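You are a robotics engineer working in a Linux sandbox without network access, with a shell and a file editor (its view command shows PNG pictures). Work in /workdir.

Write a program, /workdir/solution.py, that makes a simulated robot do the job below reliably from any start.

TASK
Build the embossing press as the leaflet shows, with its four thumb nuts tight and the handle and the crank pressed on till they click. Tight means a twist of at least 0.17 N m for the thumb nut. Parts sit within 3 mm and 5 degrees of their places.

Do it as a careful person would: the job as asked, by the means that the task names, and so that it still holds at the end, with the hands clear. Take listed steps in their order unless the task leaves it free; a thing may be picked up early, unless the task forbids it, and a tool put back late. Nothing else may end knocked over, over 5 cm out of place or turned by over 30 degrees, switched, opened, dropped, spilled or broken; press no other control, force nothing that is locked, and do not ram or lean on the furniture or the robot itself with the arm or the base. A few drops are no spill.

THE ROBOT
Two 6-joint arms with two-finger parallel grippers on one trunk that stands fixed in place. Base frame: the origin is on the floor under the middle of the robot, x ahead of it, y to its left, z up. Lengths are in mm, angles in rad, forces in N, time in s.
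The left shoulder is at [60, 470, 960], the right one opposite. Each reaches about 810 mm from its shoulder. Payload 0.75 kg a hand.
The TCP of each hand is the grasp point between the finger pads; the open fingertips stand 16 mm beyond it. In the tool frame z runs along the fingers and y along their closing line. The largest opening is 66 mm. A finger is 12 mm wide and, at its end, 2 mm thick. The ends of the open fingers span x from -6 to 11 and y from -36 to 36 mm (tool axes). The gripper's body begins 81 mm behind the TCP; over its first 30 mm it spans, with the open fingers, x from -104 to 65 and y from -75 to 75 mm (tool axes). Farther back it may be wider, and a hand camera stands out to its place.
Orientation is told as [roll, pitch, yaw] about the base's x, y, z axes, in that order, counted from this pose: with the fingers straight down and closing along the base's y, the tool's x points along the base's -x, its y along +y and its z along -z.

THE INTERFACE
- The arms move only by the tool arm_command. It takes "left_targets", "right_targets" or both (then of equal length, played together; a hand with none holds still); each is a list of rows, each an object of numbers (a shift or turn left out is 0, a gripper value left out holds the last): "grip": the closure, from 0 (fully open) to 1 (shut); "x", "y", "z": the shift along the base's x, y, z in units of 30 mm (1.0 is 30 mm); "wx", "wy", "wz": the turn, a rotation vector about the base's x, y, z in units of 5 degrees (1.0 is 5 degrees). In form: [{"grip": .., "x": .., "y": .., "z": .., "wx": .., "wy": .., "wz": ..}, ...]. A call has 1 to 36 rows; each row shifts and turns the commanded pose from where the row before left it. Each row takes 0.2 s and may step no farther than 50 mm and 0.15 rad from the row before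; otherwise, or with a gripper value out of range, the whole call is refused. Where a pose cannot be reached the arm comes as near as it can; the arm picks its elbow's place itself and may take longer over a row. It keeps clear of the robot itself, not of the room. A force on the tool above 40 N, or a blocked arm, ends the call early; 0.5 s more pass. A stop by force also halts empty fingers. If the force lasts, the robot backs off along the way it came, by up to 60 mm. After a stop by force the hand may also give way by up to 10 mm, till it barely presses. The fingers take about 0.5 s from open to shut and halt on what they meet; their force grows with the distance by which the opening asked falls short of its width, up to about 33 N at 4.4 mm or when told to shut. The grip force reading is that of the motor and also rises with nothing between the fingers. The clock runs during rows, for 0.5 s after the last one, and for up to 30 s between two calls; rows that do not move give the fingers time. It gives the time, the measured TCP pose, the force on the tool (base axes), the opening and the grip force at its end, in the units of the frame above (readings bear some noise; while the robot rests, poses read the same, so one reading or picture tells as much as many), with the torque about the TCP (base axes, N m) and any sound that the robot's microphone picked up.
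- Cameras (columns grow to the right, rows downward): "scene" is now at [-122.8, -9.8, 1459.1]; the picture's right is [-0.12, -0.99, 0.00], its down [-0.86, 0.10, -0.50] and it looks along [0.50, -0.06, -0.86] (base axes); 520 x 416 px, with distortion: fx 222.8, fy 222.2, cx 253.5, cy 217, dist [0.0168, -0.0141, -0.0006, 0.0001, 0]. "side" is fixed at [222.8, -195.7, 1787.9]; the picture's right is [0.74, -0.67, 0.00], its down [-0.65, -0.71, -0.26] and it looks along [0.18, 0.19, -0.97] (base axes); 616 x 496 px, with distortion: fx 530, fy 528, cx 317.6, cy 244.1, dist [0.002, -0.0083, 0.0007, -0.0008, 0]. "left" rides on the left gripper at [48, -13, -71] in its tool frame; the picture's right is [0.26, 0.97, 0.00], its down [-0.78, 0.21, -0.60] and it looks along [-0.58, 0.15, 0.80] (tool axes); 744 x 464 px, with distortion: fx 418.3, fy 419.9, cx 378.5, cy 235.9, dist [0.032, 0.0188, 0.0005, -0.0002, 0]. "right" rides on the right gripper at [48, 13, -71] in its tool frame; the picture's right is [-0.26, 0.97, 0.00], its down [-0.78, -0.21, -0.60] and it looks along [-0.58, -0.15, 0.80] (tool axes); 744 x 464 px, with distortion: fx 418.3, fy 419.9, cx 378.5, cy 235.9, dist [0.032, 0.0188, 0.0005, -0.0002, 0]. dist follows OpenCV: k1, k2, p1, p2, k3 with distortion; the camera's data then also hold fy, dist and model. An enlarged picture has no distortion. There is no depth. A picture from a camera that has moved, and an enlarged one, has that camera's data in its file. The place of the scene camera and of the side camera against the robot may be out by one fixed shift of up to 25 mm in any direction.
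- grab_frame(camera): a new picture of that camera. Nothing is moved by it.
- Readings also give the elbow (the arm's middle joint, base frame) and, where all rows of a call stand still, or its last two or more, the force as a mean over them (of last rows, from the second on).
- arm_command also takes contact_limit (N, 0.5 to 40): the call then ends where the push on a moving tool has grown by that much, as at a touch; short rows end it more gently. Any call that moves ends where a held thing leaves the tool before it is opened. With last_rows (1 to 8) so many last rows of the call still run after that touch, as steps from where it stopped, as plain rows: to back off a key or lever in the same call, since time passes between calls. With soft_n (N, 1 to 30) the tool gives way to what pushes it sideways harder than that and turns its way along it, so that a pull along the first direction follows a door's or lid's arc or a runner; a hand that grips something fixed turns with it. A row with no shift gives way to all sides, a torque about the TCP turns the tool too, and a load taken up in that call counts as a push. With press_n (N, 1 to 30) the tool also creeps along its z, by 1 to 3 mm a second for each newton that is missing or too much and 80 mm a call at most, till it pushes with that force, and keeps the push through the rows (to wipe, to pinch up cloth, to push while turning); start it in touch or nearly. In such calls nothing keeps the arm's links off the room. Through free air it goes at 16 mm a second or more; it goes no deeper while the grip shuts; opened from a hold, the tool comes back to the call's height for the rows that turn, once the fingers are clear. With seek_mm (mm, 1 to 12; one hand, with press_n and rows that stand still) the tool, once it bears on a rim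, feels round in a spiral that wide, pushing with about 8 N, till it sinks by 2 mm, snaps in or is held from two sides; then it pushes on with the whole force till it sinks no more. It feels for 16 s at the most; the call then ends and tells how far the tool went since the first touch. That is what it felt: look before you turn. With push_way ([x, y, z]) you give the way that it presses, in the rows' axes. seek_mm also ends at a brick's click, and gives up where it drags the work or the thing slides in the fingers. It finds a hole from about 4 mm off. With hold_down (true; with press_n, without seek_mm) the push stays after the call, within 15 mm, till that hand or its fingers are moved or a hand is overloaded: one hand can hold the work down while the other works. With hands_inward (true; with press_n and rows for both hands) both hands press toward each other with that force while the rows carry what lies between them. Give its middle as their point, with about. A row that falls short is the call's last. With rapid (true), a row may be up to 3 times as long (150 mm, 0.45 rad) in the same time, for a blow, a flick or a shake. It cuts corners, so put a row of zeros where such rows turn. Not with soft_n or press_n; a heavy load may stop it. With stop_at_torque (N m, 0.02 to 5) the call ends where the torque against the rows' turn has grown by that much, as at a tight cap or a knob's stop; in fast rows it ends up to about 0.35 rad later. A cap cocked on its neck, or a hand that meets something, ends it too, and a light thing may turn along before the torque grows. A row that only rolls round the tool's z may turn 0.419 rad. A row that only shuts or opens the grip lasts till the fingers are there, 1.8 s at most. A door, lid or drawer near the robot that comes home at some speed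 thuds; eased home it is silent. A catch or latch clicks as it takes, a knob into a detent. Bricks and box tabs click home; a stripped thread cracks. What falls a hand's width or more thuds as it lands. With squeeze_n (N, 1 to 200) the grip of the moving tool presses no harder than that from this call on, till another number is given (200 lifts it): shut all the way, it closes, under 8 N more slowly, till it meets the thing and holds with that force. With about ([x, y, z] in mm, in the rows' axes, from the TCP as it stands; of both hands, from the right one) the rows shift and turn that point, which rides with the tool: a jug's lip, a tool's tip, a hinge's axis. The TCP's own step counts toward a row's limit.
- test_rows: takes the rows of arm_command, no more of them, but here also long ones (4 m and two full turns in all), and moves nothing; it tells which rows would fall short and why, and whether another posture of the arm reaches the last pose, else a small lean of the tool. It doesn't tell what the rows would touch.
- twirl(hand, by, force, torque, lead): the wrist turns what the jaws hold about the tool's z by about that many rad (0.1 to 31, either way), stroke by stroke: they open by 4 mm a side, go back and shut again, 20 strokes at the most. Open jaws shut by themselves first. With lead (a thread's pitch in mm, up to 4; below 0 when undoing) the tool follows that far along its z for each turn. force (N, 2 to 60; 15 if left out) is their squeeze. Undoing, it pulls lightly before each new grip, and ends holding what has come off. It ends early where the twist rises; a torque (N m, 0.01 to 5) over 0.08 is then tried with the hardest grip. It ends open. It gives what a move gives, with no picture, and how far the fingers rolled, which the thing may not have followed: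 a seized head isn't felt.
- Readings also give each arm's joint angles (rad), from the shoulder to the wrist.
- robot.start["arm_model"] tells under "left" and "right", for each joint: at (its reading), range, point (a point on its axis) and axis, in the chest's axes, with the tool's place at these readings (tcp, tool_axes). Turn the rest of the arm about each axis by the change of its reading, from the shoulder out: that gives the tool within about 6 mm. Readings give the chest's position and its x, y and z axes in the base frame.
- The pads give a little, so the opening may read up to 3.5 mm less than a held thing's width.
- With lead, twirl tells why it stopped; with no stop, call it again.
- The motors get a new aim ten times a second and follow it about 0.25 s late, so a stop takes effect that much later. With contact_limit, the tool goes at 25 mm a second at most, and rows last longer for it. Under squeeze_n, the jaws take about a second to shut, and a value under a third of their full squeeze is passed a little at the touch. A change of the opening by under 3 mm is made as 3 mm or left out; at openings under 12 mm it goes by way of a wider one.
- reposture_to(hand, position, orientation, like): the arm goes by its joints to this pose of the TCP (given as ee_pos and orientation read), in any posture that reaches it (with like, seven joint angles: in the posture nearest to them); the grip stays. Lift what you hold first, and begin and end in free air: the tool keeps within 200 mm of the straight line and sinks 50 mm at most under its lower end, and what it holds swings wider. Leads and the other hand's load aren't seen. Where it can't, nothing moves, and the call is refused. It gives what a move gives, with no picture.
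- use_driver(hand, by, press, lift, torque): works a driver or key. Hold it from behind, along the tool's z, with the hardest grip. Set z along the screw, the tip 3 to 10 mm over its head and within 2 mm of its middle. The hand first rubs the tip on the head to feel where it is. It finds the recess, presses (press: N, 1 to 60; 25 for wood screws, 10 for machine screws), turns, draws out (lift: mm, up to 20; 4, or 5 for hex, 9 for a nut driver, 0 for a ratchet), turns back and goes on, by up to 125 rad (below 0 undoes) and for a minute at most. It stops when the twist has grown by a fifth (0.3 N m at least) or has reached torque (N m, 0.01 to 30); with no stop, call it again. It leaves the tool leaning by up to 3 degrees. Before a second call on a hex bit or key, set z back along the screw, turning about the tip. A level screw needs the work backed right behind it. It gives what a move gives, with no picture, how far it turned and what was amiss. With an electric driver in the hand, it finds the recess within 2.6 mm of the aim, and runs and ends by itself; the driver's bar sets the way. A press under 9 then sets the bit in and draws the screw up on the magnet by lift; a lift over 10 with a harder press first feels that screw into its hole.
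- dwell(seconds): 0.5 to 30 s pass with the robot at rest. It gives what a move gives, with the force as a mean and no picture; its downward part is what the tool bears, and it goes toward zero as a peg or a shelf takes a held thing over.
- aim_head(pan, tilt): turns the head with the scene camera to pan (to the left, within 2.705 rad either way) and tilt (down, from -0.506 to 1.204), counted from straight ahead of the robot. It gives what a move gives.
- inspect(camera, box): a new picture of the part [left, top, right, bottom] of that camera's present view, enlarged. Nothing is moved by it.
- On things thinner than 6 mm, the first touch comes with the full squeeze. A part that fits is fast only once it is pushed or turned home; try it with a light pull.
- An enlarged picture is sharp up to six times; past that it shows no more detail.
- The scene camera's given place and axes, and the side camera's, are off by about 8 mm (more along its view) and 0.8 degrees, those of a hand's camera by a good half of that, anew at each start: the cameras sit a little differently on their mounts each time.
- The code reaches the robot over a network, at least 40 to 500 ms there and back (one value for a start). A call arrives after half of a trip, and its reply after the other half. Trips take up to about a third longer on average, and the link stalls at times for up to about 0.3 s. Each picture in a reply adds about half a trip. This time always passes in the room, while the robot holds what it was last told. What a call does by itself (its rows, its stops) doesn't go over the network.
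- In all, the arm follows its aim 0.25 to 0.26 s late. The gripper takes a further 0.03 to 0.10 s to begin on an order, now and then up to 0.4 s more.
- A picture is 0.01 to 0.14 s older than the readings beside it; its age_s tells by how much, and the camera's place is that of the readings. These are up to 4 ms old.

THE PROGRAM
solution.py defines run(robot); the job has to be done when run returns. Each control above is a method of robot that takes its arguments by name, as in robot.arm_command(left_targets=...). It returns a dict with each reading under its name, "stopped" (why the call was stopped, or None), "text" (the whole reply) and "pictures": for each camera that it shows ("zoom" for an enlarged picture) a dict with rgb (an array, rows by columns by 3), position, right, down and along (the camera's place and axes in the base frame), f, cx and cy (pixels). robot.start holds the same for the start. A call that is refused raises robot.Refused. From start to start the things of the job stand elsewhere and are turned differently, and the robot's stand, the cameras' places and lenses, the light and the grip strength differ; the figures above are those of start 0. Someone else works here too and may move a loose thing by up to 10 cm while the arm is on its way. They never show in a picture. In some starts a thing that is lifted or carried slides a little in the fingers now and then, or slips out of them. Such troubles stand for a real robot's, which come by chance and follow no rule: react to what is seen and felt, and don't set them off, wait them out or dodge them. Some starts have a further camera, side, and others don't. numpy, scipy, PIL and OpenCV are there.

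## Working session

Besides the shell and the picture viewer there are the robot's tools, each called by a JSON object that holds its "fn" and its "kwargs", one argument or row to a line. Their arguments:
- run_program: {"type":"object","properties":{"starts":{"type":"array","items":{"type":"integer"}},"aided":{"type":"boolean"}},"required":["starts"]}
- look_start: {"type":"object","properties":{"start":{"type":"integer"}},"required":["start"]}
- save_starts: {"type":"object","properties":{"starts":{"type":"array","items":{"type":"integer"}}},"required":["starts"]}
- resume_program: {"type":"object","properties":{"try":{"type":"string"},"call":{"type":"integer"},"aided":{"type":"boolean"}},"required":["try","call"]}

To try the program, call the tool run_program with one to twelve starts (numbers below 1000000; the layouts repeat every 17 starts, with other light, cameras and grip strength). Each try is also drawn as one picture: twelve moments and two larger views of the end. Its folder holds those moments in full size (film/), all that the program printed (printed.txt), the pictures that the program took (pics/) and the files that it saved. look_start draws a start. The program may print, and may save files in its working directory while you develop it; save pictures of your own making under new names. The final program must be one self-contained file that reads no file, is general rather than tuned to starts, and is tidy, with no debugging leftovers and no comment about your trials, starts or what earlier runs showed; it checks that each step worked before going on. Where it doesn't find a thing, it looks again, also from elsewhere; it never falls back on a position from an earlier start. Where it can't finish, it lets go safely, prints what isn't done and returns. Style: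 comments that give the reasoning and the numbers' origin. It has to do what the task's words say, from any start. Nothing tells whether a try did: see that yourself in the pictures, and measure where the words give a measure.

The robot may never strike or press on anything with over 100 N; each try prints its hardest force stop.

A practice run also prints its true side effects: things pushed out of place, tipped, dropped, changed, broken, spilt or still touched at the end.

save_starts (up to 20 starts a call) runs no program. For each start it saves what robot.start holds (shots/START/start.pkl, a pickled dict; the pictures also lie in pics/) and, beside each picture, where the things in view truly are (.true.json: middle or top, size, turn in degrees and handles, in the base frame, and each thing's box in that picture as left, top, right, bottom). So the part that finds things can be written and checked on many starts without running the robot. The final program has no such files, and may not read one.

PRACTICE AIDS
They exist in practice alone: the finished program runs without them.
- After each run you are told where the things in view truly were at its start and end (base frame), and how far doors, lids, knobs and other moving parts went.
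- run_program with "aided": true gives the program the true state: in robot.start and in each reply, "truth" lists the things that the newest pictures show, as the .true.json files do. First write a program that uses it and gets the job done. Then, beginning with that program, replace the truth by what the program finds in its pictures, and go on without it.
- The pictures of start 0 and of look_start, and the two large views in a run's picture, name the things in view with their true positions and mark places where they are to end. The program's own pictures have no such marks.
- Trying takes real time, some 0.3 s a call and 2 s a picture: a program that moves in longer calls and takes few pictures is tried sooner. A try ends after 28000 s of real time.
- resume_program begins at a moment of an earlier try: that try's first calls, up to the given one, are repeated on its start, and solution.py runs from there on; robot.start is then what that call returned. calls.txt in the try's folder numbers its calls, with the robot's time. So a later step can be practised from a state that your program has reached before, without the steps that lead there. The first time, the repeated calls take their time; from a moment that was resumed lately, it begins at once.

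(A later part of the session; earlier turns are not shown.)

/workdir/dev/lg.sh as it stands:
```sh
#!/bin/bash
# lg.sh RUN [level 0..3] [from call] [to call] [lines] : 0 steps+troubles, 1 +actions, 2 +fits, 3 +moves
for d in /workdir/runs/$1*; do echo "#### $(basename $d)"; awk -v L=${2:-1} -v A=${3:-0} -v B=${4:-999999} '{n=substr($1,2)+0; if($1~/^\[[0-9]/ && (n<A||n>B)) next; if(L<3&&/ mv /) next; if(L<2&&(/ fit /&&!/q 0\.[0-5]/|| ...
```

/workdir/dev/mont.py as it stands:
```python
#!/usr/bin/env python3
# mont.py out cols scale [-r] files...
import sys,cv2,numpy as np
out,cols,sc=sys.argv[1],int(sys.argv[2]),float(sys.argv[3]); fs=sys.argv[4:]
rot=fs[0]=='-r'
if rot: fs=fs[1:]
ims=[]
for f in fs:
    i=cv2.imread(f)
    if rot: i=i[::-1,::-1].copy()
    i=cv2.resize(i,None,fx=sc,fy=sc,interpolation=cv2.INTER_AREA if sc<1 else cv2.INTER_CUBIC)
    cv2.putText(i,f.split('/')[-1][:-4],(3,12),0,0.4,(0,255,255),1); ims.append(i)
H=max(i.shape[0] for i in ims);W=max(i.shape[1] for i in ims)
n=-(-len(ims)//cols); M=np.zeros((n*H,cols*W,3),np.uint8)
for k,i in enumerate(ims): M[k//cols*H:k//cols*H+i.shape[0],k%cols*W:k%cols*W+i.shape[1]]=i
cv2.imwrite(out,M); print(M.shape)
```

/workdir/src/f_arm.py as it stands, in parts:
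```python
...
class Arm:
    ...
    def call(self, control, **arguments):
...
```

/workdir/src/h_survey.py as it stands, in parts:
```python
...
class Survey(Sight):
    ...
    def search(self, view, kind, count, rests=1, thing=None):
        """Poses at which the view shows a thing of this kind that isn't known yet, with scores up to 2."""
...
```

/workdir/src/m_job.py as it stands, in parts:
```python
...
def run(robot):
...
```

```bash
cd /workdir; dev/lg.sh 043_start5 1 147 840 200 | grep -v "let_go" | sed 's/ study True rel//; s/ miss .*//; s/ room/ r/' | cut -c1-110
```

```text
#### 043_start5
[147 282s] base [355.9 -12.2] -123
[147 282s] == STEP 3 mount frame cpu 54
[147 282s] take frame5 left lean 0 sw 0 at [547.7 357 776.5] r 19.0
[153 295s] shut want 16.0 F[3 -2 -1] w15.4
[155 297s] insert left lean 0
[160 312s] [2.6 -3.3 107.7] h 107.7 tilt 0.3 yaw -0.2 F[0 -1 0] w15.4
[170 320s] [-0.3 -0.5 96.9] h 96.9 tilt 0.3 yaw -0.1 F[2 -3 -3] w15.4
[179 328s] [0.6 0.6 93.2] h 93.2 tilt 0.4 yaw 0.1 F[0 -1 6] w15.4
[184 332s] [-0.2 0.4 98.8] h 98.8 tilt 0.1 yaw 0.0 F[-4 6 -3] w15.4
[187 334s] [0.3 2 93.4] h 93.4 tilt 0.1 yaw -0.0 F[0 -1 12] w15.4
[191 337s] [-0.4 0 96.3] h 96.3 tilt 0.1 yaw -0.0 F[6 -7 -2] w15.4
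[202 353s] [0.7 0.7 -0.5] h -0.5 tilt 0.1 yaw -0.0 F[0 0 2] w15.4
[209 360s] [0.5 -0.2 -0.4] h -0.4 tilt 0.0 yaw 0.0 F[-0 0 -3] w65.9
[209 360s] == STEP 4 mount frame cpu 61
[209 360s] take frame6 left lean 7 sw 0 at [544.9 297.8 776.5] r 19.0
[218 373s] shut want 16.0 F[7 -2 -1] w15.4
[220 375s] insert left lean 8
[225 390s] [0.2 -3 105] h 105.0 tilt 0.5 yaw -0.2 F[4 -9 -1] w15.4
[235 398s] [1.3 -0.8 96.1] h 96.1 tilt 0.3 yaw 0.3 F[5 -10 0] w15.4
[241 405s] [0.8 1.4 72.9] h 72.9 tilt 0.2 yaw 0.0 F[0 -0 14] w15.4
[252 413s] [-0.5 -0.3 74.1] h 74.1 tilt 0.6 yaw 0.0 F[1 -1 -5] w15.4
[269 432s] [0.7 0.4 -0.6] h -0.6 tilt 0.2 yaw 0.1 F[-1 1 5] w15.4
[276 440s] [0.8 0.5 -0.4] h -0.4 tilt 0.2 yaw 0.2 F[3 -8 -0] w65.9
[276 440s] == STEP 5 mount block cpu 66
[276 440s] take block17 left lean 15 sw 0 at [461.1 165.5 759.7] r 8.5
[282 455s] shut want 23.2 F[2 -2 1] w22.7
[284 457s] insert left lean 15
[288 466s] [-0 -0.1 99.4] h 99.4 tilt 0.4 yaw -0.0 F[-0 -2 0] w22.7
[296 473s] [0.5 -0.2 74.2] h 74.2 tilt 0.0 yaw -0.4 F[1 -2 -0] w22.7
[300 476s] [0 0.3 70] h 70.1 tilt 0.1 yaw -0.0 F[-0 2 -0] w22.7
[309 488s] [0 0.6 0.1] h 0.1 tilt 0.1 yaw 0.1 F[-5 6 5] w22.7
[316 496s] [-0.1 0.4 0.1] h 0.1 tilt 0.1 yaw 0.3 F[2 -4 -3] w65.9
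[316 496s] == STEP 6 mount block cpu 72
[316 496s] take block14 left lean 15 sw 0 at [441.7 228 760] r 9.0
[322 507s] shut want 23.2 F[4 -3 1] w22.7
[324 509s] insert left lean 15
[330 530s] [-1.4 1 99.4] h 99.4 tilt 0.4 yaw -0.3 F[2 -1 1] w22.7
[338 536s] [0 -0.4 76.2] h 76.2 tilt 0.2 yaw -0.1 F[-1 3 -1] w22.7
[344 541s] [0 -0.1 70.7] h 70.7 tilt 0.1 yaw 0.1 F[2 -2 0] w22.7
[353 553s] [-0 0.4 0.1] h 0.1 tilt 0.2 yaw 0.0 F[-4 7 5] w22.7
[360 561s] [0.9 0.4 0.2] h 0.2 tilt 0.2 yaw -0.1 F[0 -3 -1] w65.9
[360 561s] == STEP 7 mount steel roller cpu 78
[360 561s] take steel roller12 right lean 0 sw 0 at [577 -350.3 759.2] r 6.5
[370 574s] shut want 27.0 F[4 1 -0] w26.2
[372 576s] insert right lean 1
[378 600s] [0.1 -2.8 96] h 96.0 tilt 0.1 yaw 0.6 F[0 0 -1] w26.2
[383 608s] [-3.5 -0.9 25.8] h 25.8 tilt 0.3 yaw -0.0 F[0 1 -1] w26.2
[389 612s] [-0.5 -0.6 21.4] h 21.4 tilt 0.2 yaw 0.0 F[3 5 -5] w26.2
[402 625s] [-0.4 -0.4 0] h 0.0 tilt 0.1 yaw -0.1 F[-4 -6 -0] w26.2
[409 632s] [-0.9 -0.4 -0.3] h -0.3 tilt 0.2 yaw -0.2 F[4 6 -1] w65.9
[409 632s] == STEP 8 mount block cpu 85
[409 632s] take block16 left lean 0 sw 0 at [453.4 294.2 760] r 12.6
[419 646s] shut want 23.2 F[1 0 -0] w22.7
[421 648s] insert left lean 0
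[426 663s] [3.9 -2.5 72.6] h 72.6 tilt 0.3 yaw -0.8 F[-5 6 -3] w22.7
[432 668s] [-0.1 1.4 48.1] h 48.1 tilt 0.3 yaw -0.2 F[1 -1 0] w22.7
[442 676s] [-0.8 -0.4 41.5] h 41.5 tilt 0.2 yaw 0.5 F[2 -1 -4] w22.7
[453 685s] [0.8 0.9 37.8] h 37.8 tilt 0.5 yaw 0.1 F[0 -0 4] w22.7
[463 693s] [-0.3 -0.2 42] h 42.0 tilt 0.1 yaw -0.1 F[0 0 -3] w22.7
[469 700s] [0.6 0.6 0.5] h 0.5 tilt 0.2 yaw -0.0 F[-1 1 4] w22.7
[476 708s] [0.2 0.3 0.4] h 0.4 tilt 0.0 yaw -0.0 F[2 -2 -2] w65.9
[476 708s] == STEP 9 mount block cpu 90
[476 708s] take block15 left lean 8 sw 0 at [454.8 356.2 760] r 9.6
[482 719s] shut want 23.2 F[1 -1 2] w22.7
[484 721s] insert left lean 8
[490 750s] [0.3 -1 67.5] h 67.5 tilt 0.5 yaw 0.0 F[5 -12 -2] w22.7
[494 753s] [0.3 0.1 43.8] h 43.8 tilt 0.3 yaw -0.1 F[4 -10 -1] w22.7
[498 756s] [-0.1 0.4 42.6] h 42.6 tilt 0.3 yaw -0.3 F[5 -11 -3] w22.7
[502 760s] [0.6 0.5 27.5] h 27.5 tilt 0.5 yaw 0.1 F[0 1 2] w22.7
[513 768s] [0.6 0.6 33.7] h 33.7 tilt 0.7 yaw 0.1 F[-2 3 -1] w22.7
[524 778s] [0.6 0.4 27] h 27.0 tilt 0.7 yaw -0.2 F[0 -2 1] w22.7
[532 784s] [-0.4 -0.5 30.3] h 30.3 tilt 0.1 yaw 0.0 F[3 -7 -1] w22.7
[535 787s] [0.3 0.4 26.8] h 26.8 tilt 0.5 yaw -0.0 F[-1 1 -0] w22.7
[546 796s] [0.6 0.5 36.5] h 36.5 tilt 0.7 yaw 0.1 F[-1 4 -1] w22.7
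[549 799s] [0.7 0.5 31.9] h 31.9 tilt 0.7 yaw 0.0 F[-3 7 4] w22.7
[558 807s] [-0.3 0.6 37.5] h 37.5 tilt 0.3 yaw -0.2 F[-2 1 -1] w22.7
[562 811s] [0.6 0.5 21.8] h 21.8 tilt 0.2 yaw -0.0 F[-4 9 2] w22.7
[569 816s] [0.2 -0.7 24.8] h 24.8 tilt 0.1 yaw 0.0 F[3 -7 -1] w22.7
[572 819s] [-0.6 -0 19.5] h 19.5 tilt 0.3 yaw -0.0 F[-0 1 -0] w22.7
[583 827s] [0.6 0.3 27.1] h 27.2 tilt 0.2 yaw 0.1 F[0 1 -1] w22.7
[587 832s] [0.7 0.4 7.5] h 7.5 tilt 0.2 yaw -0.0 F[-1 4 2] w22.7
[598 840s] [-0.5 -1.2 10.3] h 10.4 tilt 0.2 yaw 0.0 F[-1 2 -2] w22.7
[610 850s] [-0.2 0.3 3.2] h 3.3 tilt 0.5 yaw -0.1 F[-3 7 -0] w22.7
[611 852s] !! TROUBLE the block doesn't go in @ mount>insert
[614 856s] insert left lean 8
[618 859s] [-0.1 -1.8 74.4] h 74.4 tilt 0.2 yaw -0.2 F[-1 3 -3] w22.7
[624 865s] [0.3 0.1 45.8] h 45.8 tilt 0.2 yaw -0.0 F[3 -8 -2] w22.7
[631 870s] [0.2 0.4 41.9] h 41.9 tilt 0.2 yaw -0.3 F[2 -4 -2] w22.7
[635 874s] [0.6 0.7 27.2] h 27.2 tilt 0.3 yaw 0.1 F[0 1 1] w22.7
[640 878s] [-0.1 -0.4 31] h 31.0 tilt 0.2 yaw -0.1 F[0 2 -5] w22.7
[643 880s] [0.5 0.5 27] h 27.0 tilt 0.3 yaw 0.2 F[1 -2 -0] w22.7
[648 883s] [0.5 0.6 31] h 31.0 tilt 0.1 yaw -0.0 F[4 -9 -2] w22.7
[659 892s] [0.6 0.5 27.1] h 27.1 tilt 0.3 yaw -0.1 F[0 0 0] w22.7
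[664 896s] [0.6 0.6 30.1] h 30.1 tilt 0.1 yaw 0.1 F[4 -8 -2] w22.7
[669 902s] [0.7 0.5 2.3] h 2.3 tilt 0.3 yaw -0.2 F[-2 4 3] w22.7
[680 911s] [0.3 -0.5 4.4] h 4.4 tilt 0.2 yaw -0.1 F[3 -4 0] w22.7
[687 916s] [0.5 0.3 0.7] h 0.7 tilt 0.5 yaw -0.2 F[-1 3 0] w22.7
[694 924s] [0.2 0.1 0.4] h 0.4 tilt 0.1 yaw -0.0 F[4 -7 -1] w65.9
[694 924s] == STEP 10 mount brass roller cpu 111
[694 924s] take brass roller11 right lean 0 sw 0 at [517.6 -339.8 761.9] r 7.9
[701 944s] shut want 26.4 F[-1 1 3] w26.2
[703 946s] insert right lean 1
[709 967s] fit r block q 0.52 n 14 d [0.3 -0.4 -0.1 -0 0.1 -0]
[709 967s] [4.2 0.1 61.3] h 61.3 tilt 0.5 yaw 0.3 F[-2 -3 -2] w26.2
[713 973s] [-0.9 -0.4 26.8] h 26.8 tilt 0.0 yaw -0.1 F[-0 1 -1] w26.2
[722 980s] [-0.4 -0 24.5] h 24.5 tilt 0.1 yaw 0.1 F[-2 -3 -4] w26.2
[726 984s] fit l brass roller q 0.36 n 231 d [0.9 -0.3 1.5 0.1 -0.1 -0.1]
[726 984s] [-1 -0.3 10.5] h 10.5 tilt 7.8 yaw -0.2 F[-1 -1 12] w26.2
[737 995s] [0.2 0.6 9.3] h 9.3 tilt 0.4 yaw 0.3 F[2 3 -5] w26.2
[749 1006s] [-0.1 -0.1 -0.5] h -0.5 tilt 0.0 yaw -0.3 F[-0 0 12] w26.2
[756 1014s] [-0.2 0.8 -4] h -4.1 tilt 3.2 yaw -1.0 F[1 2 -2] w65.9
[756 1014s] == STEP 11 mount pad cpu 122
[756 1014s] take pad23 left lean 0 sw 0 at [388.4 296 751] r 4.9
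[762 1027s] shut want 23.2 F[1 -0 7] w22.1
[764 1029s] insert left lean 1
[769 1046s] [0.6 -0.2 50.3] h 50.3 tilt 0.2 yaw -0.0 F[2 -1 2] w22.1
[773 1049s] [0.5 -0.7 19.1] h 19.1 tilt 0.3 yaw 0.0 F[0 -1 1] w22.1
[780 1054s] [0.3 0.1 14.7] h 14.7 tilt 0.2 yaw -0.2 F[-2 3 0] w22.1
[783 1056s] [-0.2 -0.6 4] h 4.0 tilt 0.1 yaw 0.1 F[1 -2 1] w22.1
[790 1064s] [-0.6 -0.4 0.5] h 0.5 tilt 0.1 yaw 0.0 F[4 -4 -1] w65.9
[790 1064s] == STEP 12 mount pad cpu 125
[790 1064s] take pad24 left lean 7 sw 0 at [385.9 347.1 751] r 4.3
[797 1078s] shut want 23.2 F[-3 1 2] w22.1
[799 1080s] insert left lean 8
[805 1102s] [-0.1 0.1 45.7] h 45.7 tilt 1.0 yaw 0.6 F[5 -10 -0] w22.1
[811 1107s] [0.9 0.4 19.6] h 19.6 tilt 0.2 yaw -0.3 F[3 -6 0] w22.1
[817 1111s] [-0.1 -0.3 15.6] h 15.6 tilt 0.2 yaw 0.1 F[-1 1 -2] w22.1
[820 1113s] [0.1 0.6 5.8] h 5.8 tilt 0.2 yaw 0.2 F[-0 -0 1] w22.1
[827 1120s] [-1.1 0.5 6.3] h 6.3 tilt 4.1 yaw 0.1 F[2 -4 -1] w65.9
[827 1120s] !! TROUBLE the pad doesn't sit @ mount
[836 1146s] [-0.3 0.2 0.5] h 0.5 tilt 0.4 yaw -0.0 F[-2 -5 -1] w65.9
[836 1146s] == STEP 13 mount guard cpu 130
[836 1146s] take guard7 left lean 0 sw 0 at [544.4 232.7 778.5] r 19.0
```

```bash
cd /workdir && dev/lg.sh 043_start5 1 836 9999 200 | grep -v "let_go" | sed 's/ study True rel//; s/ miss .*//; s/ room/ r/; s/ h [-0-9.]* tilt/ t/' | cut -c1-130
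```

```text
#### 043_start5
[836 1146s] [-0.3 0.2 0.5] t 0.4 yaw -0.0 F[-2 -5 -1] w65.9
[836 1146s] == STEP 13 mount guard cpu 130
[836 1146s] take guard7 left lean 0 sw 0 at [544.4 232.7 778.5] r 19.0
[842 1162s] shut want 41.0 F[-4 2 2] w41.0
[844 1164s] insert left lean 0
[849 1174s] [-0.7 -0.6 106.4] t 0.0 yaw -0.3 F[-1 1 -3] w41.0
[853 1181s] [-0.8 0.8 18.2] t 0.3 yaw -0.2 F[2 -2 1] w41.0
[863 1190s] [-0.4 0.2 14.3] t 0.1 yaw -0.3 F[4 -6 -1] w41.0
[867 1195s] [0.3 1.3 1.1] t 0.6 yaw 0.1 F[0 -1 3] w41.0
[874 1204s] [-0.2 0.5 -0.2] t 0.3 yaw -0.1 F[-0 -1 -2] w65.9
[874 1204s] == STEP 14 mount feed plate cpu 138
[874 1204s] take feed plate9 right lean 28 sw 0 at [303.3 -405.8 763.9] r 11.3
[881 1222s] shut want 42.5 F[2 0 3] w41.3
[883 1224s] insert right lean 28
[889 1244s] [-0 -1.3 108.6] t 0.2 yaw 0.3 F[-0 1 2] w41.0
[893 1250s] [0.6 1.1 17.5] t 0.4 yaw -0.1 F[-1 -1 1] w41.0
[900 1254s] [0 -0.2 14.8] t 0.2 yaw 0.0 F[-1 -4 1] w41.0
[904 1258s] [0.2 0 2.3] t 0.6 yaw 0.0 F[-1 -3 2] w41.0
[911 1265s] [-0.1 -0.5 -0.2] t 0.2 yaw 0.2 F[1 4 -2] w65.9
[911 1265s] == STEP 15 mount feed plate cpu 142
[911 1265s] take feed plate10 right lean 27 sw 0 at [344.8 -281.1 766.5] r 14.7
[916 1277s] shut want 42.5 F[-0 1 2] w41.0
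[918 1279s] insert right lean 27
[922 1284s] [1.2 -2.8 109.5] t 0.3 yaw 0.6 F[-6 -6 -1] w41.0
[930 1293s] [1.1 0.9 15.4] t 0.7 yaw -0.6 F[7 5 -2] w41.0
[933 1295s] [-0.1 0.5 14.9] t 0.3 yaw -0.1 F[-6 -6 0] w41.0
[937 1298s] [-0.3 0.2 -0] t 0.4 yaw 0.0 F[2 0 2] w41.0
[944 1305s] [0.1 0.2 -0.4] t 0.1 yaw -0.2 F[1 2 -2] w65.9
[944 1305s] == STEP 16 mount bridge cpu 146
[944 1305s] take bridge8 right lean 0 sw 0 at [437.7 -343.4 759] r 7.9
[950 1318s] shut want 44.0 F[-1 -0 1] w43.5
[952 1320s] insert right lean 0
[957 1332s] fit r base q 0.50 n 13 d [-0.2 0.3 0.1 0 -0 0.1]
[957 1332s] [-0.6 -1.2 35.1] t 0.4 yaw -0.0 F[1 0 -0] w43.5
[962 1336s] [0.1 -0.2 25.5] t 0.0 yaw -0.1 F[-2 -4 -0] w43.5
[967 1341s] [-0.9 -0.3 -0.1] t 0.1 yaw 0.1 F[-4 -6 1] w43.5
[974 1348s] [-0.4 -0.4 -0.3] t 0.1 yaw -0.0 F[4 6 -1] w65.9
[974 1348s] == STEP 17 mount nut cpu 149
[974 1348s] take nut19 left lean 0 sw 0 at [325.4 235.6 753] r 2.3
[982 1372s] shut want 23.6 F[3 -3 -1] w23.4
[984 1374s] insert left lean 0
[990 1391s] [1.3 2.1 23.1] t 0.8 yaw 0.0 F[1 -1 2] w23.4
[998 1397s] [-0.4 -0.2 11.5] t 0.2 yaw 0.3 F[3 -3 -2] w23.4
[1002 1401s] [-0.3 -0.3 -0.1] t 0.1 yaw 0.0 F[2 -4 10] w23.0
[1009 1408s] [-0.2 -0.3 -0] t 0.1 yaw -0.0 F[-6 8 -2] w65.9
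[1009 1408s] == STEP 18 screw_down nut cpu 152
[1009 1408s] stroke left lean 1 span 338
[1013 1418s] fit r base q 0.57 n 19 d [-0.3 0.1 -0.4 -0 0 -0.1]
[1013 1418s] [-0.1 -0.3 0.2] t 0.1 yaw -0.0 F[-4 5 -1] w65.9
[1158 1655s] [-0.1 -0.3 -5.8] t 0.2 yaw -0.1 F[2 -3 1] w65.9
[1158 1655s] == STEP 19 mount nut cpu 159
[1158 1655s] take nut20 left lean 0 sw 0 at [326.6 297.5 753] r 2.3
[1166 1672s] shut want 23.6 F[2 -1 0] w22.1
[1168 1674s] insert left lean 0
[1173 1688s] [1.8 -1.6 18.9] t 0.5 yaw 0.0 F[5 -12 -0] w22.1
[1177 1691s] [0 -0.2 10.3] t 0.2 yaw 0.2 F[5 -12 -1] w22.1
[1181 1694s] [0.6 -1 0.4] t 0.2 yaw 0.0 F[0 0 4] w22.1
[1188 1701s] [0.1 -0.5 0.2] t 0.0 yaw 0.1 F[-3 5 -0] w65.9
[1188 1701s] == STEP 20 screw_down nut cpu 162
[1188 1701s] stroke left lean 1 span 338
[1190 1707s] OFF left q [65.1 58.2 20.7 -0 101.7 163.6] d [0 2.1 -2.7 -0.1 1.3 -0.1] F[-3 7 -2] w65.9
[1193 1709s] [0 -0.2 1] t 0.1 yaw 0.1 F[-3 6 -1] w65.9
[1293 1877s] fit r base q 0.48 n 119 d [-0 -0.7 -0 -0 -0 -0.1]
[1359 1970s] fit r base q 0.55 n 20 d [-0 -0 0.1 -0 0 0]
[1359 1970s] [0.1 -0.7 -5.8] t 0.4 yaw -0.0 F[5 -11 2] w65.9
[1359 1970s] == STEP 21 mount nut cpu 169
[1359 1970s] take nut21 left lean 0 sw 0 at [327.9 359.5 753] r 2.3
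[1367 1986s] shut want 23.6 F[3 -2 6] w23.4
[1369 1988s] insert left lean 0
[1373 1998s] fit r base q 0.59 n 20 d [-0.6 0.3 -0.1 0 0 0.1]
[1373 1998s] [1 3 22.3] t 0.2 yaw 0.7 F[-0 1 1] w23.4
[1377 2001s] fit r base q 0.59 n 20 d [-0.3 0.2 -0 -0 -0 0.1]
[1377 2001s] [-0.2 0.3 11.7] t 0.1 yaw 0.2 F[1 -1 -1] w23.0
[1381 2004s] [-0.6 -0.2 -0] t 0.2 yaw -0.5 F[-3 5 2] w22.4
[1388 2012s] [-0.4 -0.5 0] t 0.1 yaw 0.1 F[-0 -0 -2] w65.9
[1388 2012s] == STEP 22 screw_down nut cpu 172
[1388 2012s] stroke left lean 1 span 330
[1393 2027s] [-0.3 -0.3 0.1] t 0.3 yaw 0.1 F[-0 1 -2] w65.9
[1543 2265s] [-0.6 -0.6 -6] t 0.4 yaw 0.0 F[1 1 -3] w65.9
[1543 2265s] == STEP 23 mount nut cpu 180
[1543 2265s] take nut18 left lean 15 sw 0 at [517.2 114.3 747] r 2.1
[1550 2276s] shut want 23.6 F[-5 4 1] w22.4
[1552 2278s] insert left lean 15
[1556 2290s] [1.9 -0 16.6] t 0.2 yaw 90.0 F[4 -9 -1] w22.4
[1566 2298s] fit r base q 0.55 n 20 d [0.2 0.2 0.5 0 -0 -0]
[1566 2298s] [1.5 0.2 13.9] t 0.4 yaw 89.9 F[-3 4 -2] w22.4
[1577 2307s] [1.3 1.3 7.5] t 0.7 yaw 89.6 F[2 -4 12] w22.4
[1588 2316s] fit r base q 0.53 n 18 d [0.4 0.1 0.4 0 -0 0]
[1588 2316s] [1.4 0.1 11.3] t 0.2 yaw 89.8 F[5 -9 -1] w22.4
[1595 2321s] [0.5 1.6 7.9] t 0.5 yaw -89.8 F[1 -0 10] w22.4
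[1602 2326s] fit r base q 0.54 n 20 d [0.4 0.2 0.5 0 -0 0]
[1602 2326s] [-0.8 -0.3 11.2] t 0.1 yaw -89.7 F[4 -7 1] w22.4
[1606 2330s] [-0.1 -0.6 0.7] t 0.2 yaw 90.0 F[-4 8 4] w22.4
[1613 2336s] [-0 -0.5 0.1] t 0.1 yaw 0.0 F[5 -10 0] w65.9
[1613 2336s] == STEP 24 screw_down nut cpu 184
[1613 2336s] stroke right lean 1 span 330
[1619 2358s] [-0.1 -0.6 -0.1] t 0.3 yaw 0.2 F[-3 -4 -1] w65.9
[1766 2592s] [0.1 -0.9 -5.9] t 0.3 yaw 0.2 F[-0 -0 -3] w65.9
[1766 2592s] == STEP 25 snap_on crank cpu 190
[1766 2592s] take crank13 left lean 52 sw 0 at [384.6 203.3 754] r -0.8
[1768 2606s] fit l crank q 0.52 n 105 d [-2.2 5.6 0.1 -0.1 0.3 0.8]
[1773 2613s] !! TROUBLE the fingers missed the crank @ snap_on>mount>fetch>take>close_on
[1780 2621s] take crank13 left lean 52 sw 0 at [369.7 200.5 767.1] r 6.2
[1782 2633s] fit l crank q 0.46 n 78 d [14.5 1.1 6.2 -0.6 -0.8 1.3]
[1782 2633s] fit l crank q 0.46 n 67 d [11.3 -1 13.7 -15.5 8 2.7]
[1782 2633s] !! TROUBLE the crank isn't where it should be @ snap_on>mount>fetch>take>close_on>lose
[1784 2635s] refind crank13 [369.7 200.5 767.1]
[1788 2650s] fit s crank q 0.40 n 116 d [-10.3 -1.6 -0.9 0 0.2 -2.4]
[1789 2650s] found [433.9 277.3 754] up [0 1 -0]
[1789 2650s] take crank13 left lean 52 sw 0 at [433.9 277.3 754] r -2.2
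[1797 2670s] shut want 15.6 F[-1 -0 2] w14.4
[1799 2672s] put_down left [501.8 -45.3 743.3]
[1809 2691s] take crank13 right lean 23 sw 0 at [520.1 -33.2 757] r 0.3
[1817 2708s] shut want 16.0 F[-2 -3 -0] w15.4
[1819 2710s] insert right lean 46
[1819 2710s] !! TROUBLE the right arm doesn't reach @ snap_on>mount>insert>travel
[1819 2710s] == FAILED the right arm doesn't reach
[1822 2714s] put_down right [501.8 -45.3 743.3]
```

```bash
cd /workdir && ls runs/043_start5/o | grep -E "^(17[6-9]|18)" | tr '\n' ' '; python dev/mont.py v/a.png 3 0.6 $(ls runs/043_start5/o/*crank* | head -9); ls runs/043_start2/o | grep -E "^09[0-4].*feed" | tr '\n' ' '
```

```text
1765_nut18.jpg 1766_base0.jpg 1768_crank13.jpg 1782_crank13.jpg 1788_crank13.jpg 1791_crank13.jpg 1799_crank13.jpg 1801_crank13.jpg 1809_crank13.jpg 1812_crank13.jpg 1819_crank13.jpg 1824_crank13.jpg 1832_crank13.jpg (831, 1338, 3)
0901_feed_plate10.jpg 0904_feed_plate10.jpg 0910_feed_plate10.jpg 0922_feed_plate10.jpg 0929_feed_plate10.jpg 0935_feed_plate10.jpg 0941_feed_plate10.jpg 
```

View /workdir/v/a.png

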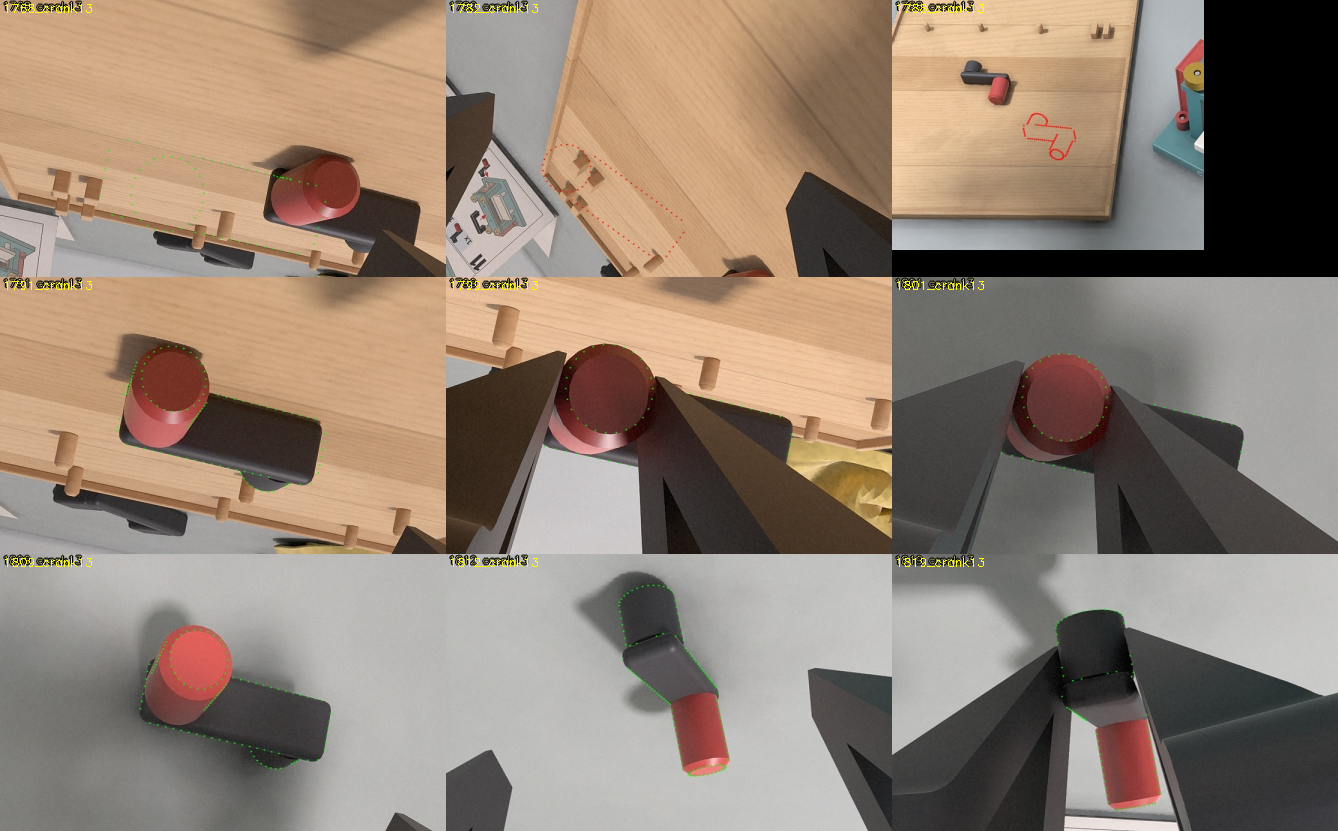

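```bash
cd /workdir && cat runs/043*/log.txt | python -c "
import sys,re,collections,numpy as np
D=collections.defaultdict(list)
for l in sys.stdin:
    m=re.search(r'fit (\w) (.*) q ([\d.]+) n (\d+)',l)
    if m and int(m[4])>=40: D[m[2]].append(float(m[3]))
for k,v in D.items(): print('%-13s'%k,len(v),np.percentile(v,[0,2,5,10,25,50,90]).round(2))
"; dev/lg.sh 043_start2 2 893 941 60 | grep -v "fit . base" | sed 's/ study True rel//; s/ miss .*//; s/ room/ r/; s/ h [-0-9.]* tilt/ t/' | cut -c1-130; ls runs/043_start2/pics | tail -32 | grep png | tr '\n' ' '
```

```text
fingers       12 [0.8  0.8  0.8  0.8  0.82 0.84 0.92]
table         3 [0.38 0.4  0.44 0.5  0.67 0.96 0.99]
leaflet       3 [0.72 0.72 0.72 0.72 0.73 0.74 0.74]
base          705 [0.48 0.63 0.67 0.69 0.72 0.77 0.9 ]
frame         378 [0.62 0.76 0.79 0.82 0.86 0.9  0.94]
block         351 [0.15 0.43 0.62 0.77 0.88 0.92 0.95]
steel roller  59 [0.41 0.59 0.73 0.76 0.8  0.85 0.9 ]
brass roller  55 [0.36 0.67 0.73 0.75 0.76 0.79 0.83]
pad           68 [0.6  0.64 0.68 0.74 0.84 0.9  0.95]
guard         39 [0.58 0.67 0.73 0.74 0.76 0.78 0.85]
feed plate    53 [0.17 0.25 0.33 0.51 0.69 0.89 0.98]
bridge        10 [0.88 0.88 0.88 0.89 0.92 0.94 0.96]
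nut           66 [0.74 0.78 0.84 0.85 0.88 0.89 0.94]
crank         15 [0.4  0.42 0.44 0.46 0.56 0.79 0.92]
#### 043_start2
[897 1397s] fit l feed plate q 0.97 n 57 d [-0.1 -0.1 0.3 -0.4 0.3 -0.4]
[897 1397s] fit r feed plate q 0.97 n 113 d [-0.2 0.1 -0.1 0.1 0.2 0.1]
[897 1397s] [-1.6 -0.8 10.6] t 0.4 yaw 0.1 F[-1 -0 6] w41.0
[901 1401s] fit l feed plate q 0.98 n 56 d [-0.1 -0.2 0.2 0.3 0.1 -0.2]
[901 1401s] fit r feed plate q 0.96 n 114 d [-0.3 0.2 -0.2 0.1 0.1 0]
[901 1401s] [0.5 -0.1 13] t 0.8 yaw 0.0 F[2 8 -2] w41.0
[904 1404s] fit l feed plate q 0.96 n 55 d [-0.1 -0 -0 -0.3 0.3 -0.5]
[904 1404s] fit r feed plate q 0.97 n 105 d [-0.3 0 -0.1 0 0.5 0.2]
[904 1404s] [-2.1 0.9 10.5] t 0.3 yaw 0.3 F[-1 0 7] w40.6
[910 1410s] fit l feed plate q 0.37 n 46 d [0.2 -0.5 -0.4 0 0.1 -0.2]
[910 1410s] fit l feed plate q 0.61 n 81 d [-0.4 -1.5 6.4 2.1 0.4 -1.2]
[910 1410s] fit l feed plate q 0.58 n 50 d [4.7 -8.4 13.1 -4.5 11.8 -12.8]
[910 1410s] fit r feed plate q 0.45 n 51 d [4.9 1.4 3.3 -0.7 -2.3 -0.6]
[910 1410s] fit r feed plate q 0.53 n 57 d [1.8 2.4 5.4 2.5 4.4 1.6]
[910 1410s] fit r feed plate q 0.89 n 53 d [-4.2 2.9 -5.1 -12.5 -16.4 1.5]
[910 1410s] [1.2 -4.8 16.5] t 19.1 yaw 0.5 F[-1 -3 -2] w9.0
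[922 1427s] fit l feed plate q 0.24 n 31 d [12.7 -2.3 -5 -10 -13.5 -0.1]
[922 1427s] fit r feed plate q 0.65 n 49 d [-6.2 -7.8 0.5 4.4 6.3 -0.3]
[922 1427s] fit r feed plate q 0.97 n 57 d [2 -1 -8.7 2.6 2.9 -0.3]
[922 1427s] [-1.9 -3.1 -2.1] t 4.2 yaw 0.1 F[-7 -4 3] w8.8
[922 1427s] let_go right F[-7 -4 3] w8.8
[929 1437s] fit l feed plate q 0.17 n 57 d [0.3 0.5 -0.2 0.2 -0.2 0.3]
[929 1437s] fit l feed plate q 0.76 n 46 d [0.9 -1.2 -7.1 5.5 8 0.4]
[929 1437s] fit r feed plate q 0.75 n 58 d [3.2 2.7 2.5 3.1 3.4 -0.4]
[929 1437s] fit r feed plate q 0.80 n 60 d [2.1 1.2 12 2.6 2.3 -0.3]
[929 1437s] [-3.8 2.2 -4.6] t 14.2 yaw 0.0 F[2 3 -1] w66.0
[929 1437s] !! TROUBLE the feed plate doesn't sit @ mount
[935 1452s] fit l feed plate q 0.25 n 116 d [-0.3 -0.5 -0.4 -0.3 -0.6 0]
[935 1452s] fit l feed plate q 0.50 n 158 d [2.2 2 9.6 6.6 9 2.6]
[935 1452s] fit l feed plate q 0.63 n 188 d [12.2 -0.7 11.7 -2.7 -1.3 -3.3]
[935 1452s] fit r feed plate q 0.69 n 77 d [-0.3 0.2 -0.3 1 -0.3 3.4]
[935 1452s] fit r feed plate q 0.83 n 74 d [-1.6 -0.2 -11.8 2.7 -6 2]
[935 1452s] [-9.5 11.2 -4.7] t 9.8 yaw -1.2 F[4 5 -1] w66.0
[935 1452s] !! TROUBLE there is no way to take the feed plate @ mount>fetch
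[941 1483s] fit l feed plate q 0.28 n 138 d [-0.8 -0.8 2.5 -0.1 1.2 0.2]
[941 1483s] fit l feed plate q 0.59 n 180 d [0.4 0.4 4.7 -2.7 5.3 -0.1]
[941 1483s] fit l feed plate q 0.54 n 144 d [2.2 -1.9 12 -3.1 4.6 -0.1]
[941 1483s] fit r feed plate q 0.80 n 72 d [1.3 -2 -0.8 0.2 -0.2 1.2]
[941 1483s] [-9.2 13.5 -0.7] t 11.1 yaw -0.1 F[-1 -3 1] w66.0
[941 1483s] !! TROUBLE there is no way to take the feed plate @ mount>fetch
[941 1483s] == FAILED there is no way to take the feed plate
944_zoom.png 954_zoom.png 955_zoom.png 958_zoom.png 959_zoom.png 961_zoom.png 962_zoom.png 967_zoom.png 968_zoom.png 979_zoom.png 980_zoom.png 986_zoom.png 987_zoom.png 992_zoom.png 993_zoom.png 999_zoom.png 
```

```bash
cd /workdir && dev/lg.sh 043_start2 3 878 912 60 | grep -v "fit " | sed 's/ study True rel//; s/ room/ r/; s/ h [-0-9.]* tilt/ t/; s/ tw.*//' | cut -c1-130; cd runs/043_start2/pics; python /workdir/dev/mont.py /workdir/v/a.png 3 0.6 958_zoom.png 959_zoom.png 961_zoom.png 967_zoom.png 968_zoom.png 998_zoom.png
```

```text
#### 043_start2
[878 1379s] mv r 1 free [0.3 -1.1 -3 -0.1 0.1 0.1] F[4 7 -3] w41.0
[879 1380s] mv r 1 free [-0.2 -1.3 -2.3 -0.4 0.2 0] F[1 -0 -3] w41.0
[880 1381s] mv r 1 free [0.2 -0.8 -0.7 -0.2 0 0] F[1 2 -3] w41.0
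[881 1382s] mv r 1 free [0.6 1.1 1.1 0.1 0.1 -0.1] F[-1 -1 -2] w41.0
[882 1383s] mv r 1 free [1.1 1.1 1.5 0.2 -0.2 -0.2] F[2 6 -2] w41.0
[883 1384s] mv r 1 free [0.4 -0.6 -1.7 -0 -0 0] F[4 7 -3] w41.0
[884 1385s] mv r 1 free [0.4 -0.6 -0.3 -0.2 0.1 0] F[-1 -0 -3] w41.0
[886 1385s] [1 -0.2 13.7] t 0.3 yaw -0.1 F[-1 -0 -3] w41.0
[887 1388s] mv r 1 free [-0.2 0.5 0.6 0.2 -0.2 -0.1] F[-2 -4 -0] w41.0
[888 1389s] mv r 1 free [0.1 0.5 1.2 0.1 -0.2 -0.1] F[1 2 -0] w41.0
[889 1390s] mv r 1 free [0.6 1.3 1.1 0.2 -0.1 0.3] F[1 3 -1] w41.0
[890 1391s] mv r 1 free [0.2 0.4 1 0.1 -0 0.1] F[1 2 0] w41.0
[891 1392s] mv r 1 free [-0.3 -0.3 0.2 -0.1 0 0] F[-4 -6 -0] w41.0
[892 1393s] mv r 1 free [-0 0.6 -0 0.1 -0 0.1] F[-0 -1 -1] w41.0
[893 1394s] mv r 1 free [-0.3 -0.6 -0.2 -0.1 0 -0.1] F[-0 1 -2] w41.0
[894 1395s] mv r 1 free [0.1 0.7 0.7 0 -0.1 -0.1] F[-2 -4 -2] w41.0
[895 1397s] mv r 5 [0.8 1.7 6.4 0.2 -0.2 0.3] F[-1 -0 6] w41.0
[897 1397s] [-1.6 -0.8 10.6] t 0.4 yaw 0.1 F[-1 -0 6] w41.0
[898 1400s] mv r 2 [0.3 -0.6 -1.3 -0.5 0.3 0.1] F[1 1 -3] w41.0
[899 1401s] mv r 1 free [0.7 0.2 -1.4 -0.3 0.4 0.1] F[2 8 -2] w41.0
[901 1401s] [0.5 -0.1 13] t 0.8 yaw 0.0 F[2 8 -2] w41.0
[902 1404s] mv r 4 [1.9 1 6 0.2 -0.5 0.6] F[-1 0 7] w40.6
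[904 1404s] [-2.1 0.9 10.5] t 0.3 yaw 0.3 F[-1 0 7] w40.6
[905 1406s] mv r 2 [1.5 -0 2.2 -0.1 -0.1 0.1] F[2 6 -3] w9.2
[906 1407s] mv r 1 free [0.2 -0.9 -1 -0.2 0.1 0.2] F[3 9 -3] w9.0
[907 1409s] mv r 1 free [0.1 -0.5 -0.5 0 -0.1 -0.1] F[0 -2 -2] w9.0
[908 1410s] mv r 1 free [-0.1 -0.1 0.6 -0.1 -0.1 -0.2] F[-1 -3 -2] w9.0
[910 1410s] [1.2 -4.8 16.5] t 19.1 yaw 0.5 F[-1 -3 -2] w9.0
[911 1416s] mv r 14 free [-2.8 1.6 -0.6 -0.1 -0.3 0.5] F[3 5 -2] w9.0
[912 1417s] mv r 1 free [-2.7 1.3 -0.5 0 0.1 0.3] F[-2 -2 -2] w9.0[ WARN:0@0.087] global loadsave.cpp:275 findDecoder imread_('998_zoom.png'): can't open/read file: check file path/integrity
Traceback (most recent call last):
  File "/workdir/dev/mont.py", line 11, in <module>
    i=cv2.resize(i,None,fx=sc,fy=sc,interpolation=cv2.INTER_AREA if sc<1 else cv2.INTER_CUBIC)
cv2.error: OpenCV(4.12.0) /io/opencv/modules/imgproc/src/resize.cpp:4208: error: (-215:Assertion failed) !ssize.empty() in function 'resize'
```

View /workdir/v/a.png

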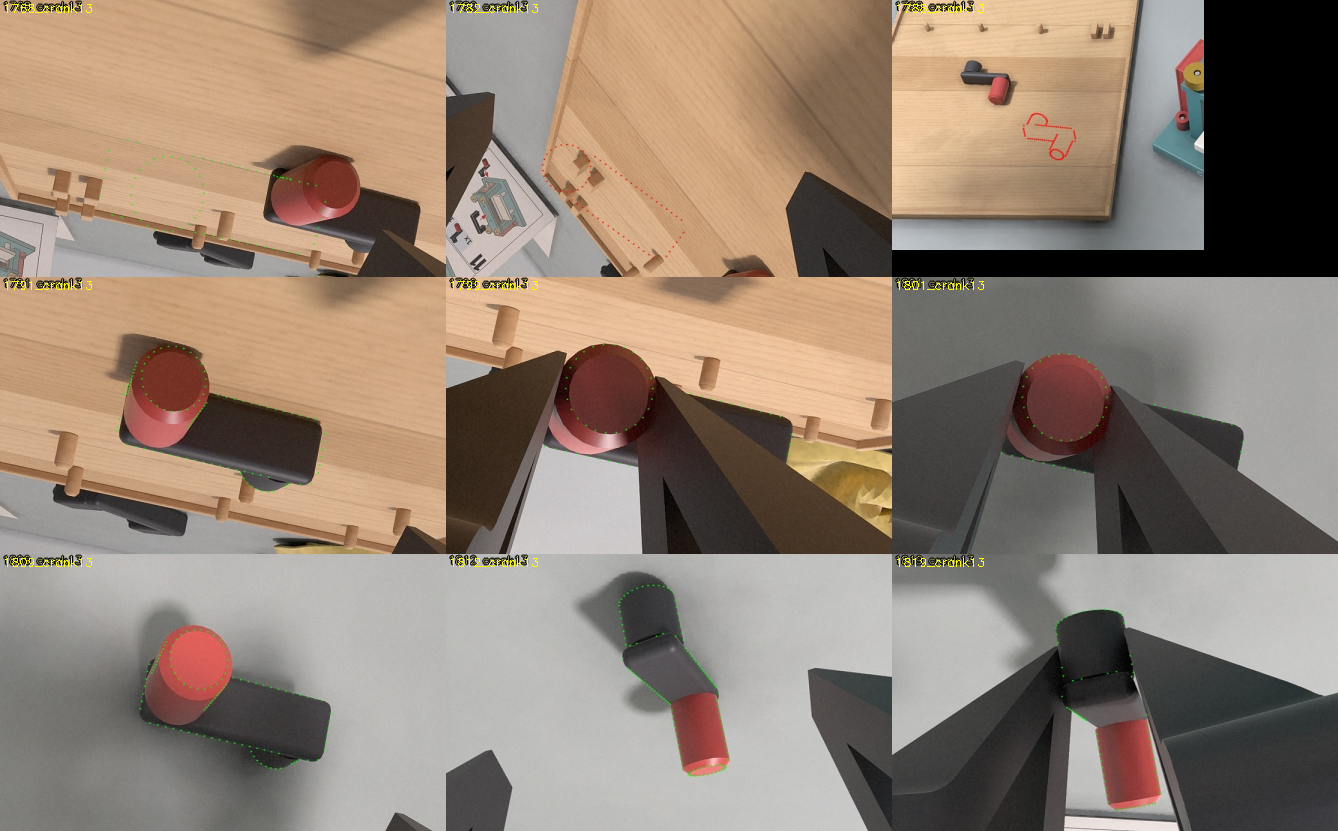

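```bash
cd /workdir/runs/043_start2/pics; ls *.png | sort -n | tail -22 | tr '\n' ' '; ls *.png | wc -l; grep -c -E "inspect|grab" ../calls.txt; cat > /workdir/dev/pic.sh <<'E'
#!/bin/bash
# pic.sh RUN cols scale call... : montage of the pictures taken at those calls -> v/a.png
d=$(ls -d /workdir/runs/$1*|head -1); c=$2; s=$3; shift 3
python - $d $c $s "$@" <<'P'
import sys,glob,os,subprocess
d=sys.argv[1]; calls=[int(l.split()[0]) for l in open(d+'/calls.txt') if 'inspect' in l or 'grab_frame' in l]
fs=sorted([f for f in glob.glob(d+'/pics/*.png') if not os.path.basename(f).startswith('000')],key=lambda f:int(os.path.basename(f).split('_')[0]))
m=dict(zip(calls[::-1],fs[::-1]))
subprocess.run(['python','/workdir/dev/mont.py','/workdir/v/a.png',sys.argv[2],sys.argv[3]]+[m[int(c)] for c in sys.argv[4:]])
P
E
chmod +x /workdir/dev/pic.sh; /workdir/dev/pic.sh 043_start2 3 0.6 900 901 903 909 910 940
```

```text
928_zoom.png 929_zoom.png 932_zoom.png 933_zoom.png 943_zoom.png 944_zoom.png 954_zoom.png 955_zoom.png 958_zoom.png 959_zoom.png 961_zoom.png 962_zoom.png 967_zoom.png 968_zoom.png 979_zoom.png 980_zoom.png 986_zoom.png 987_zoom.png 992_zoom.png 993_zoom.png 999_zoom.png 1000_zoom.png 245
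241
(554, 1338, 3)
```

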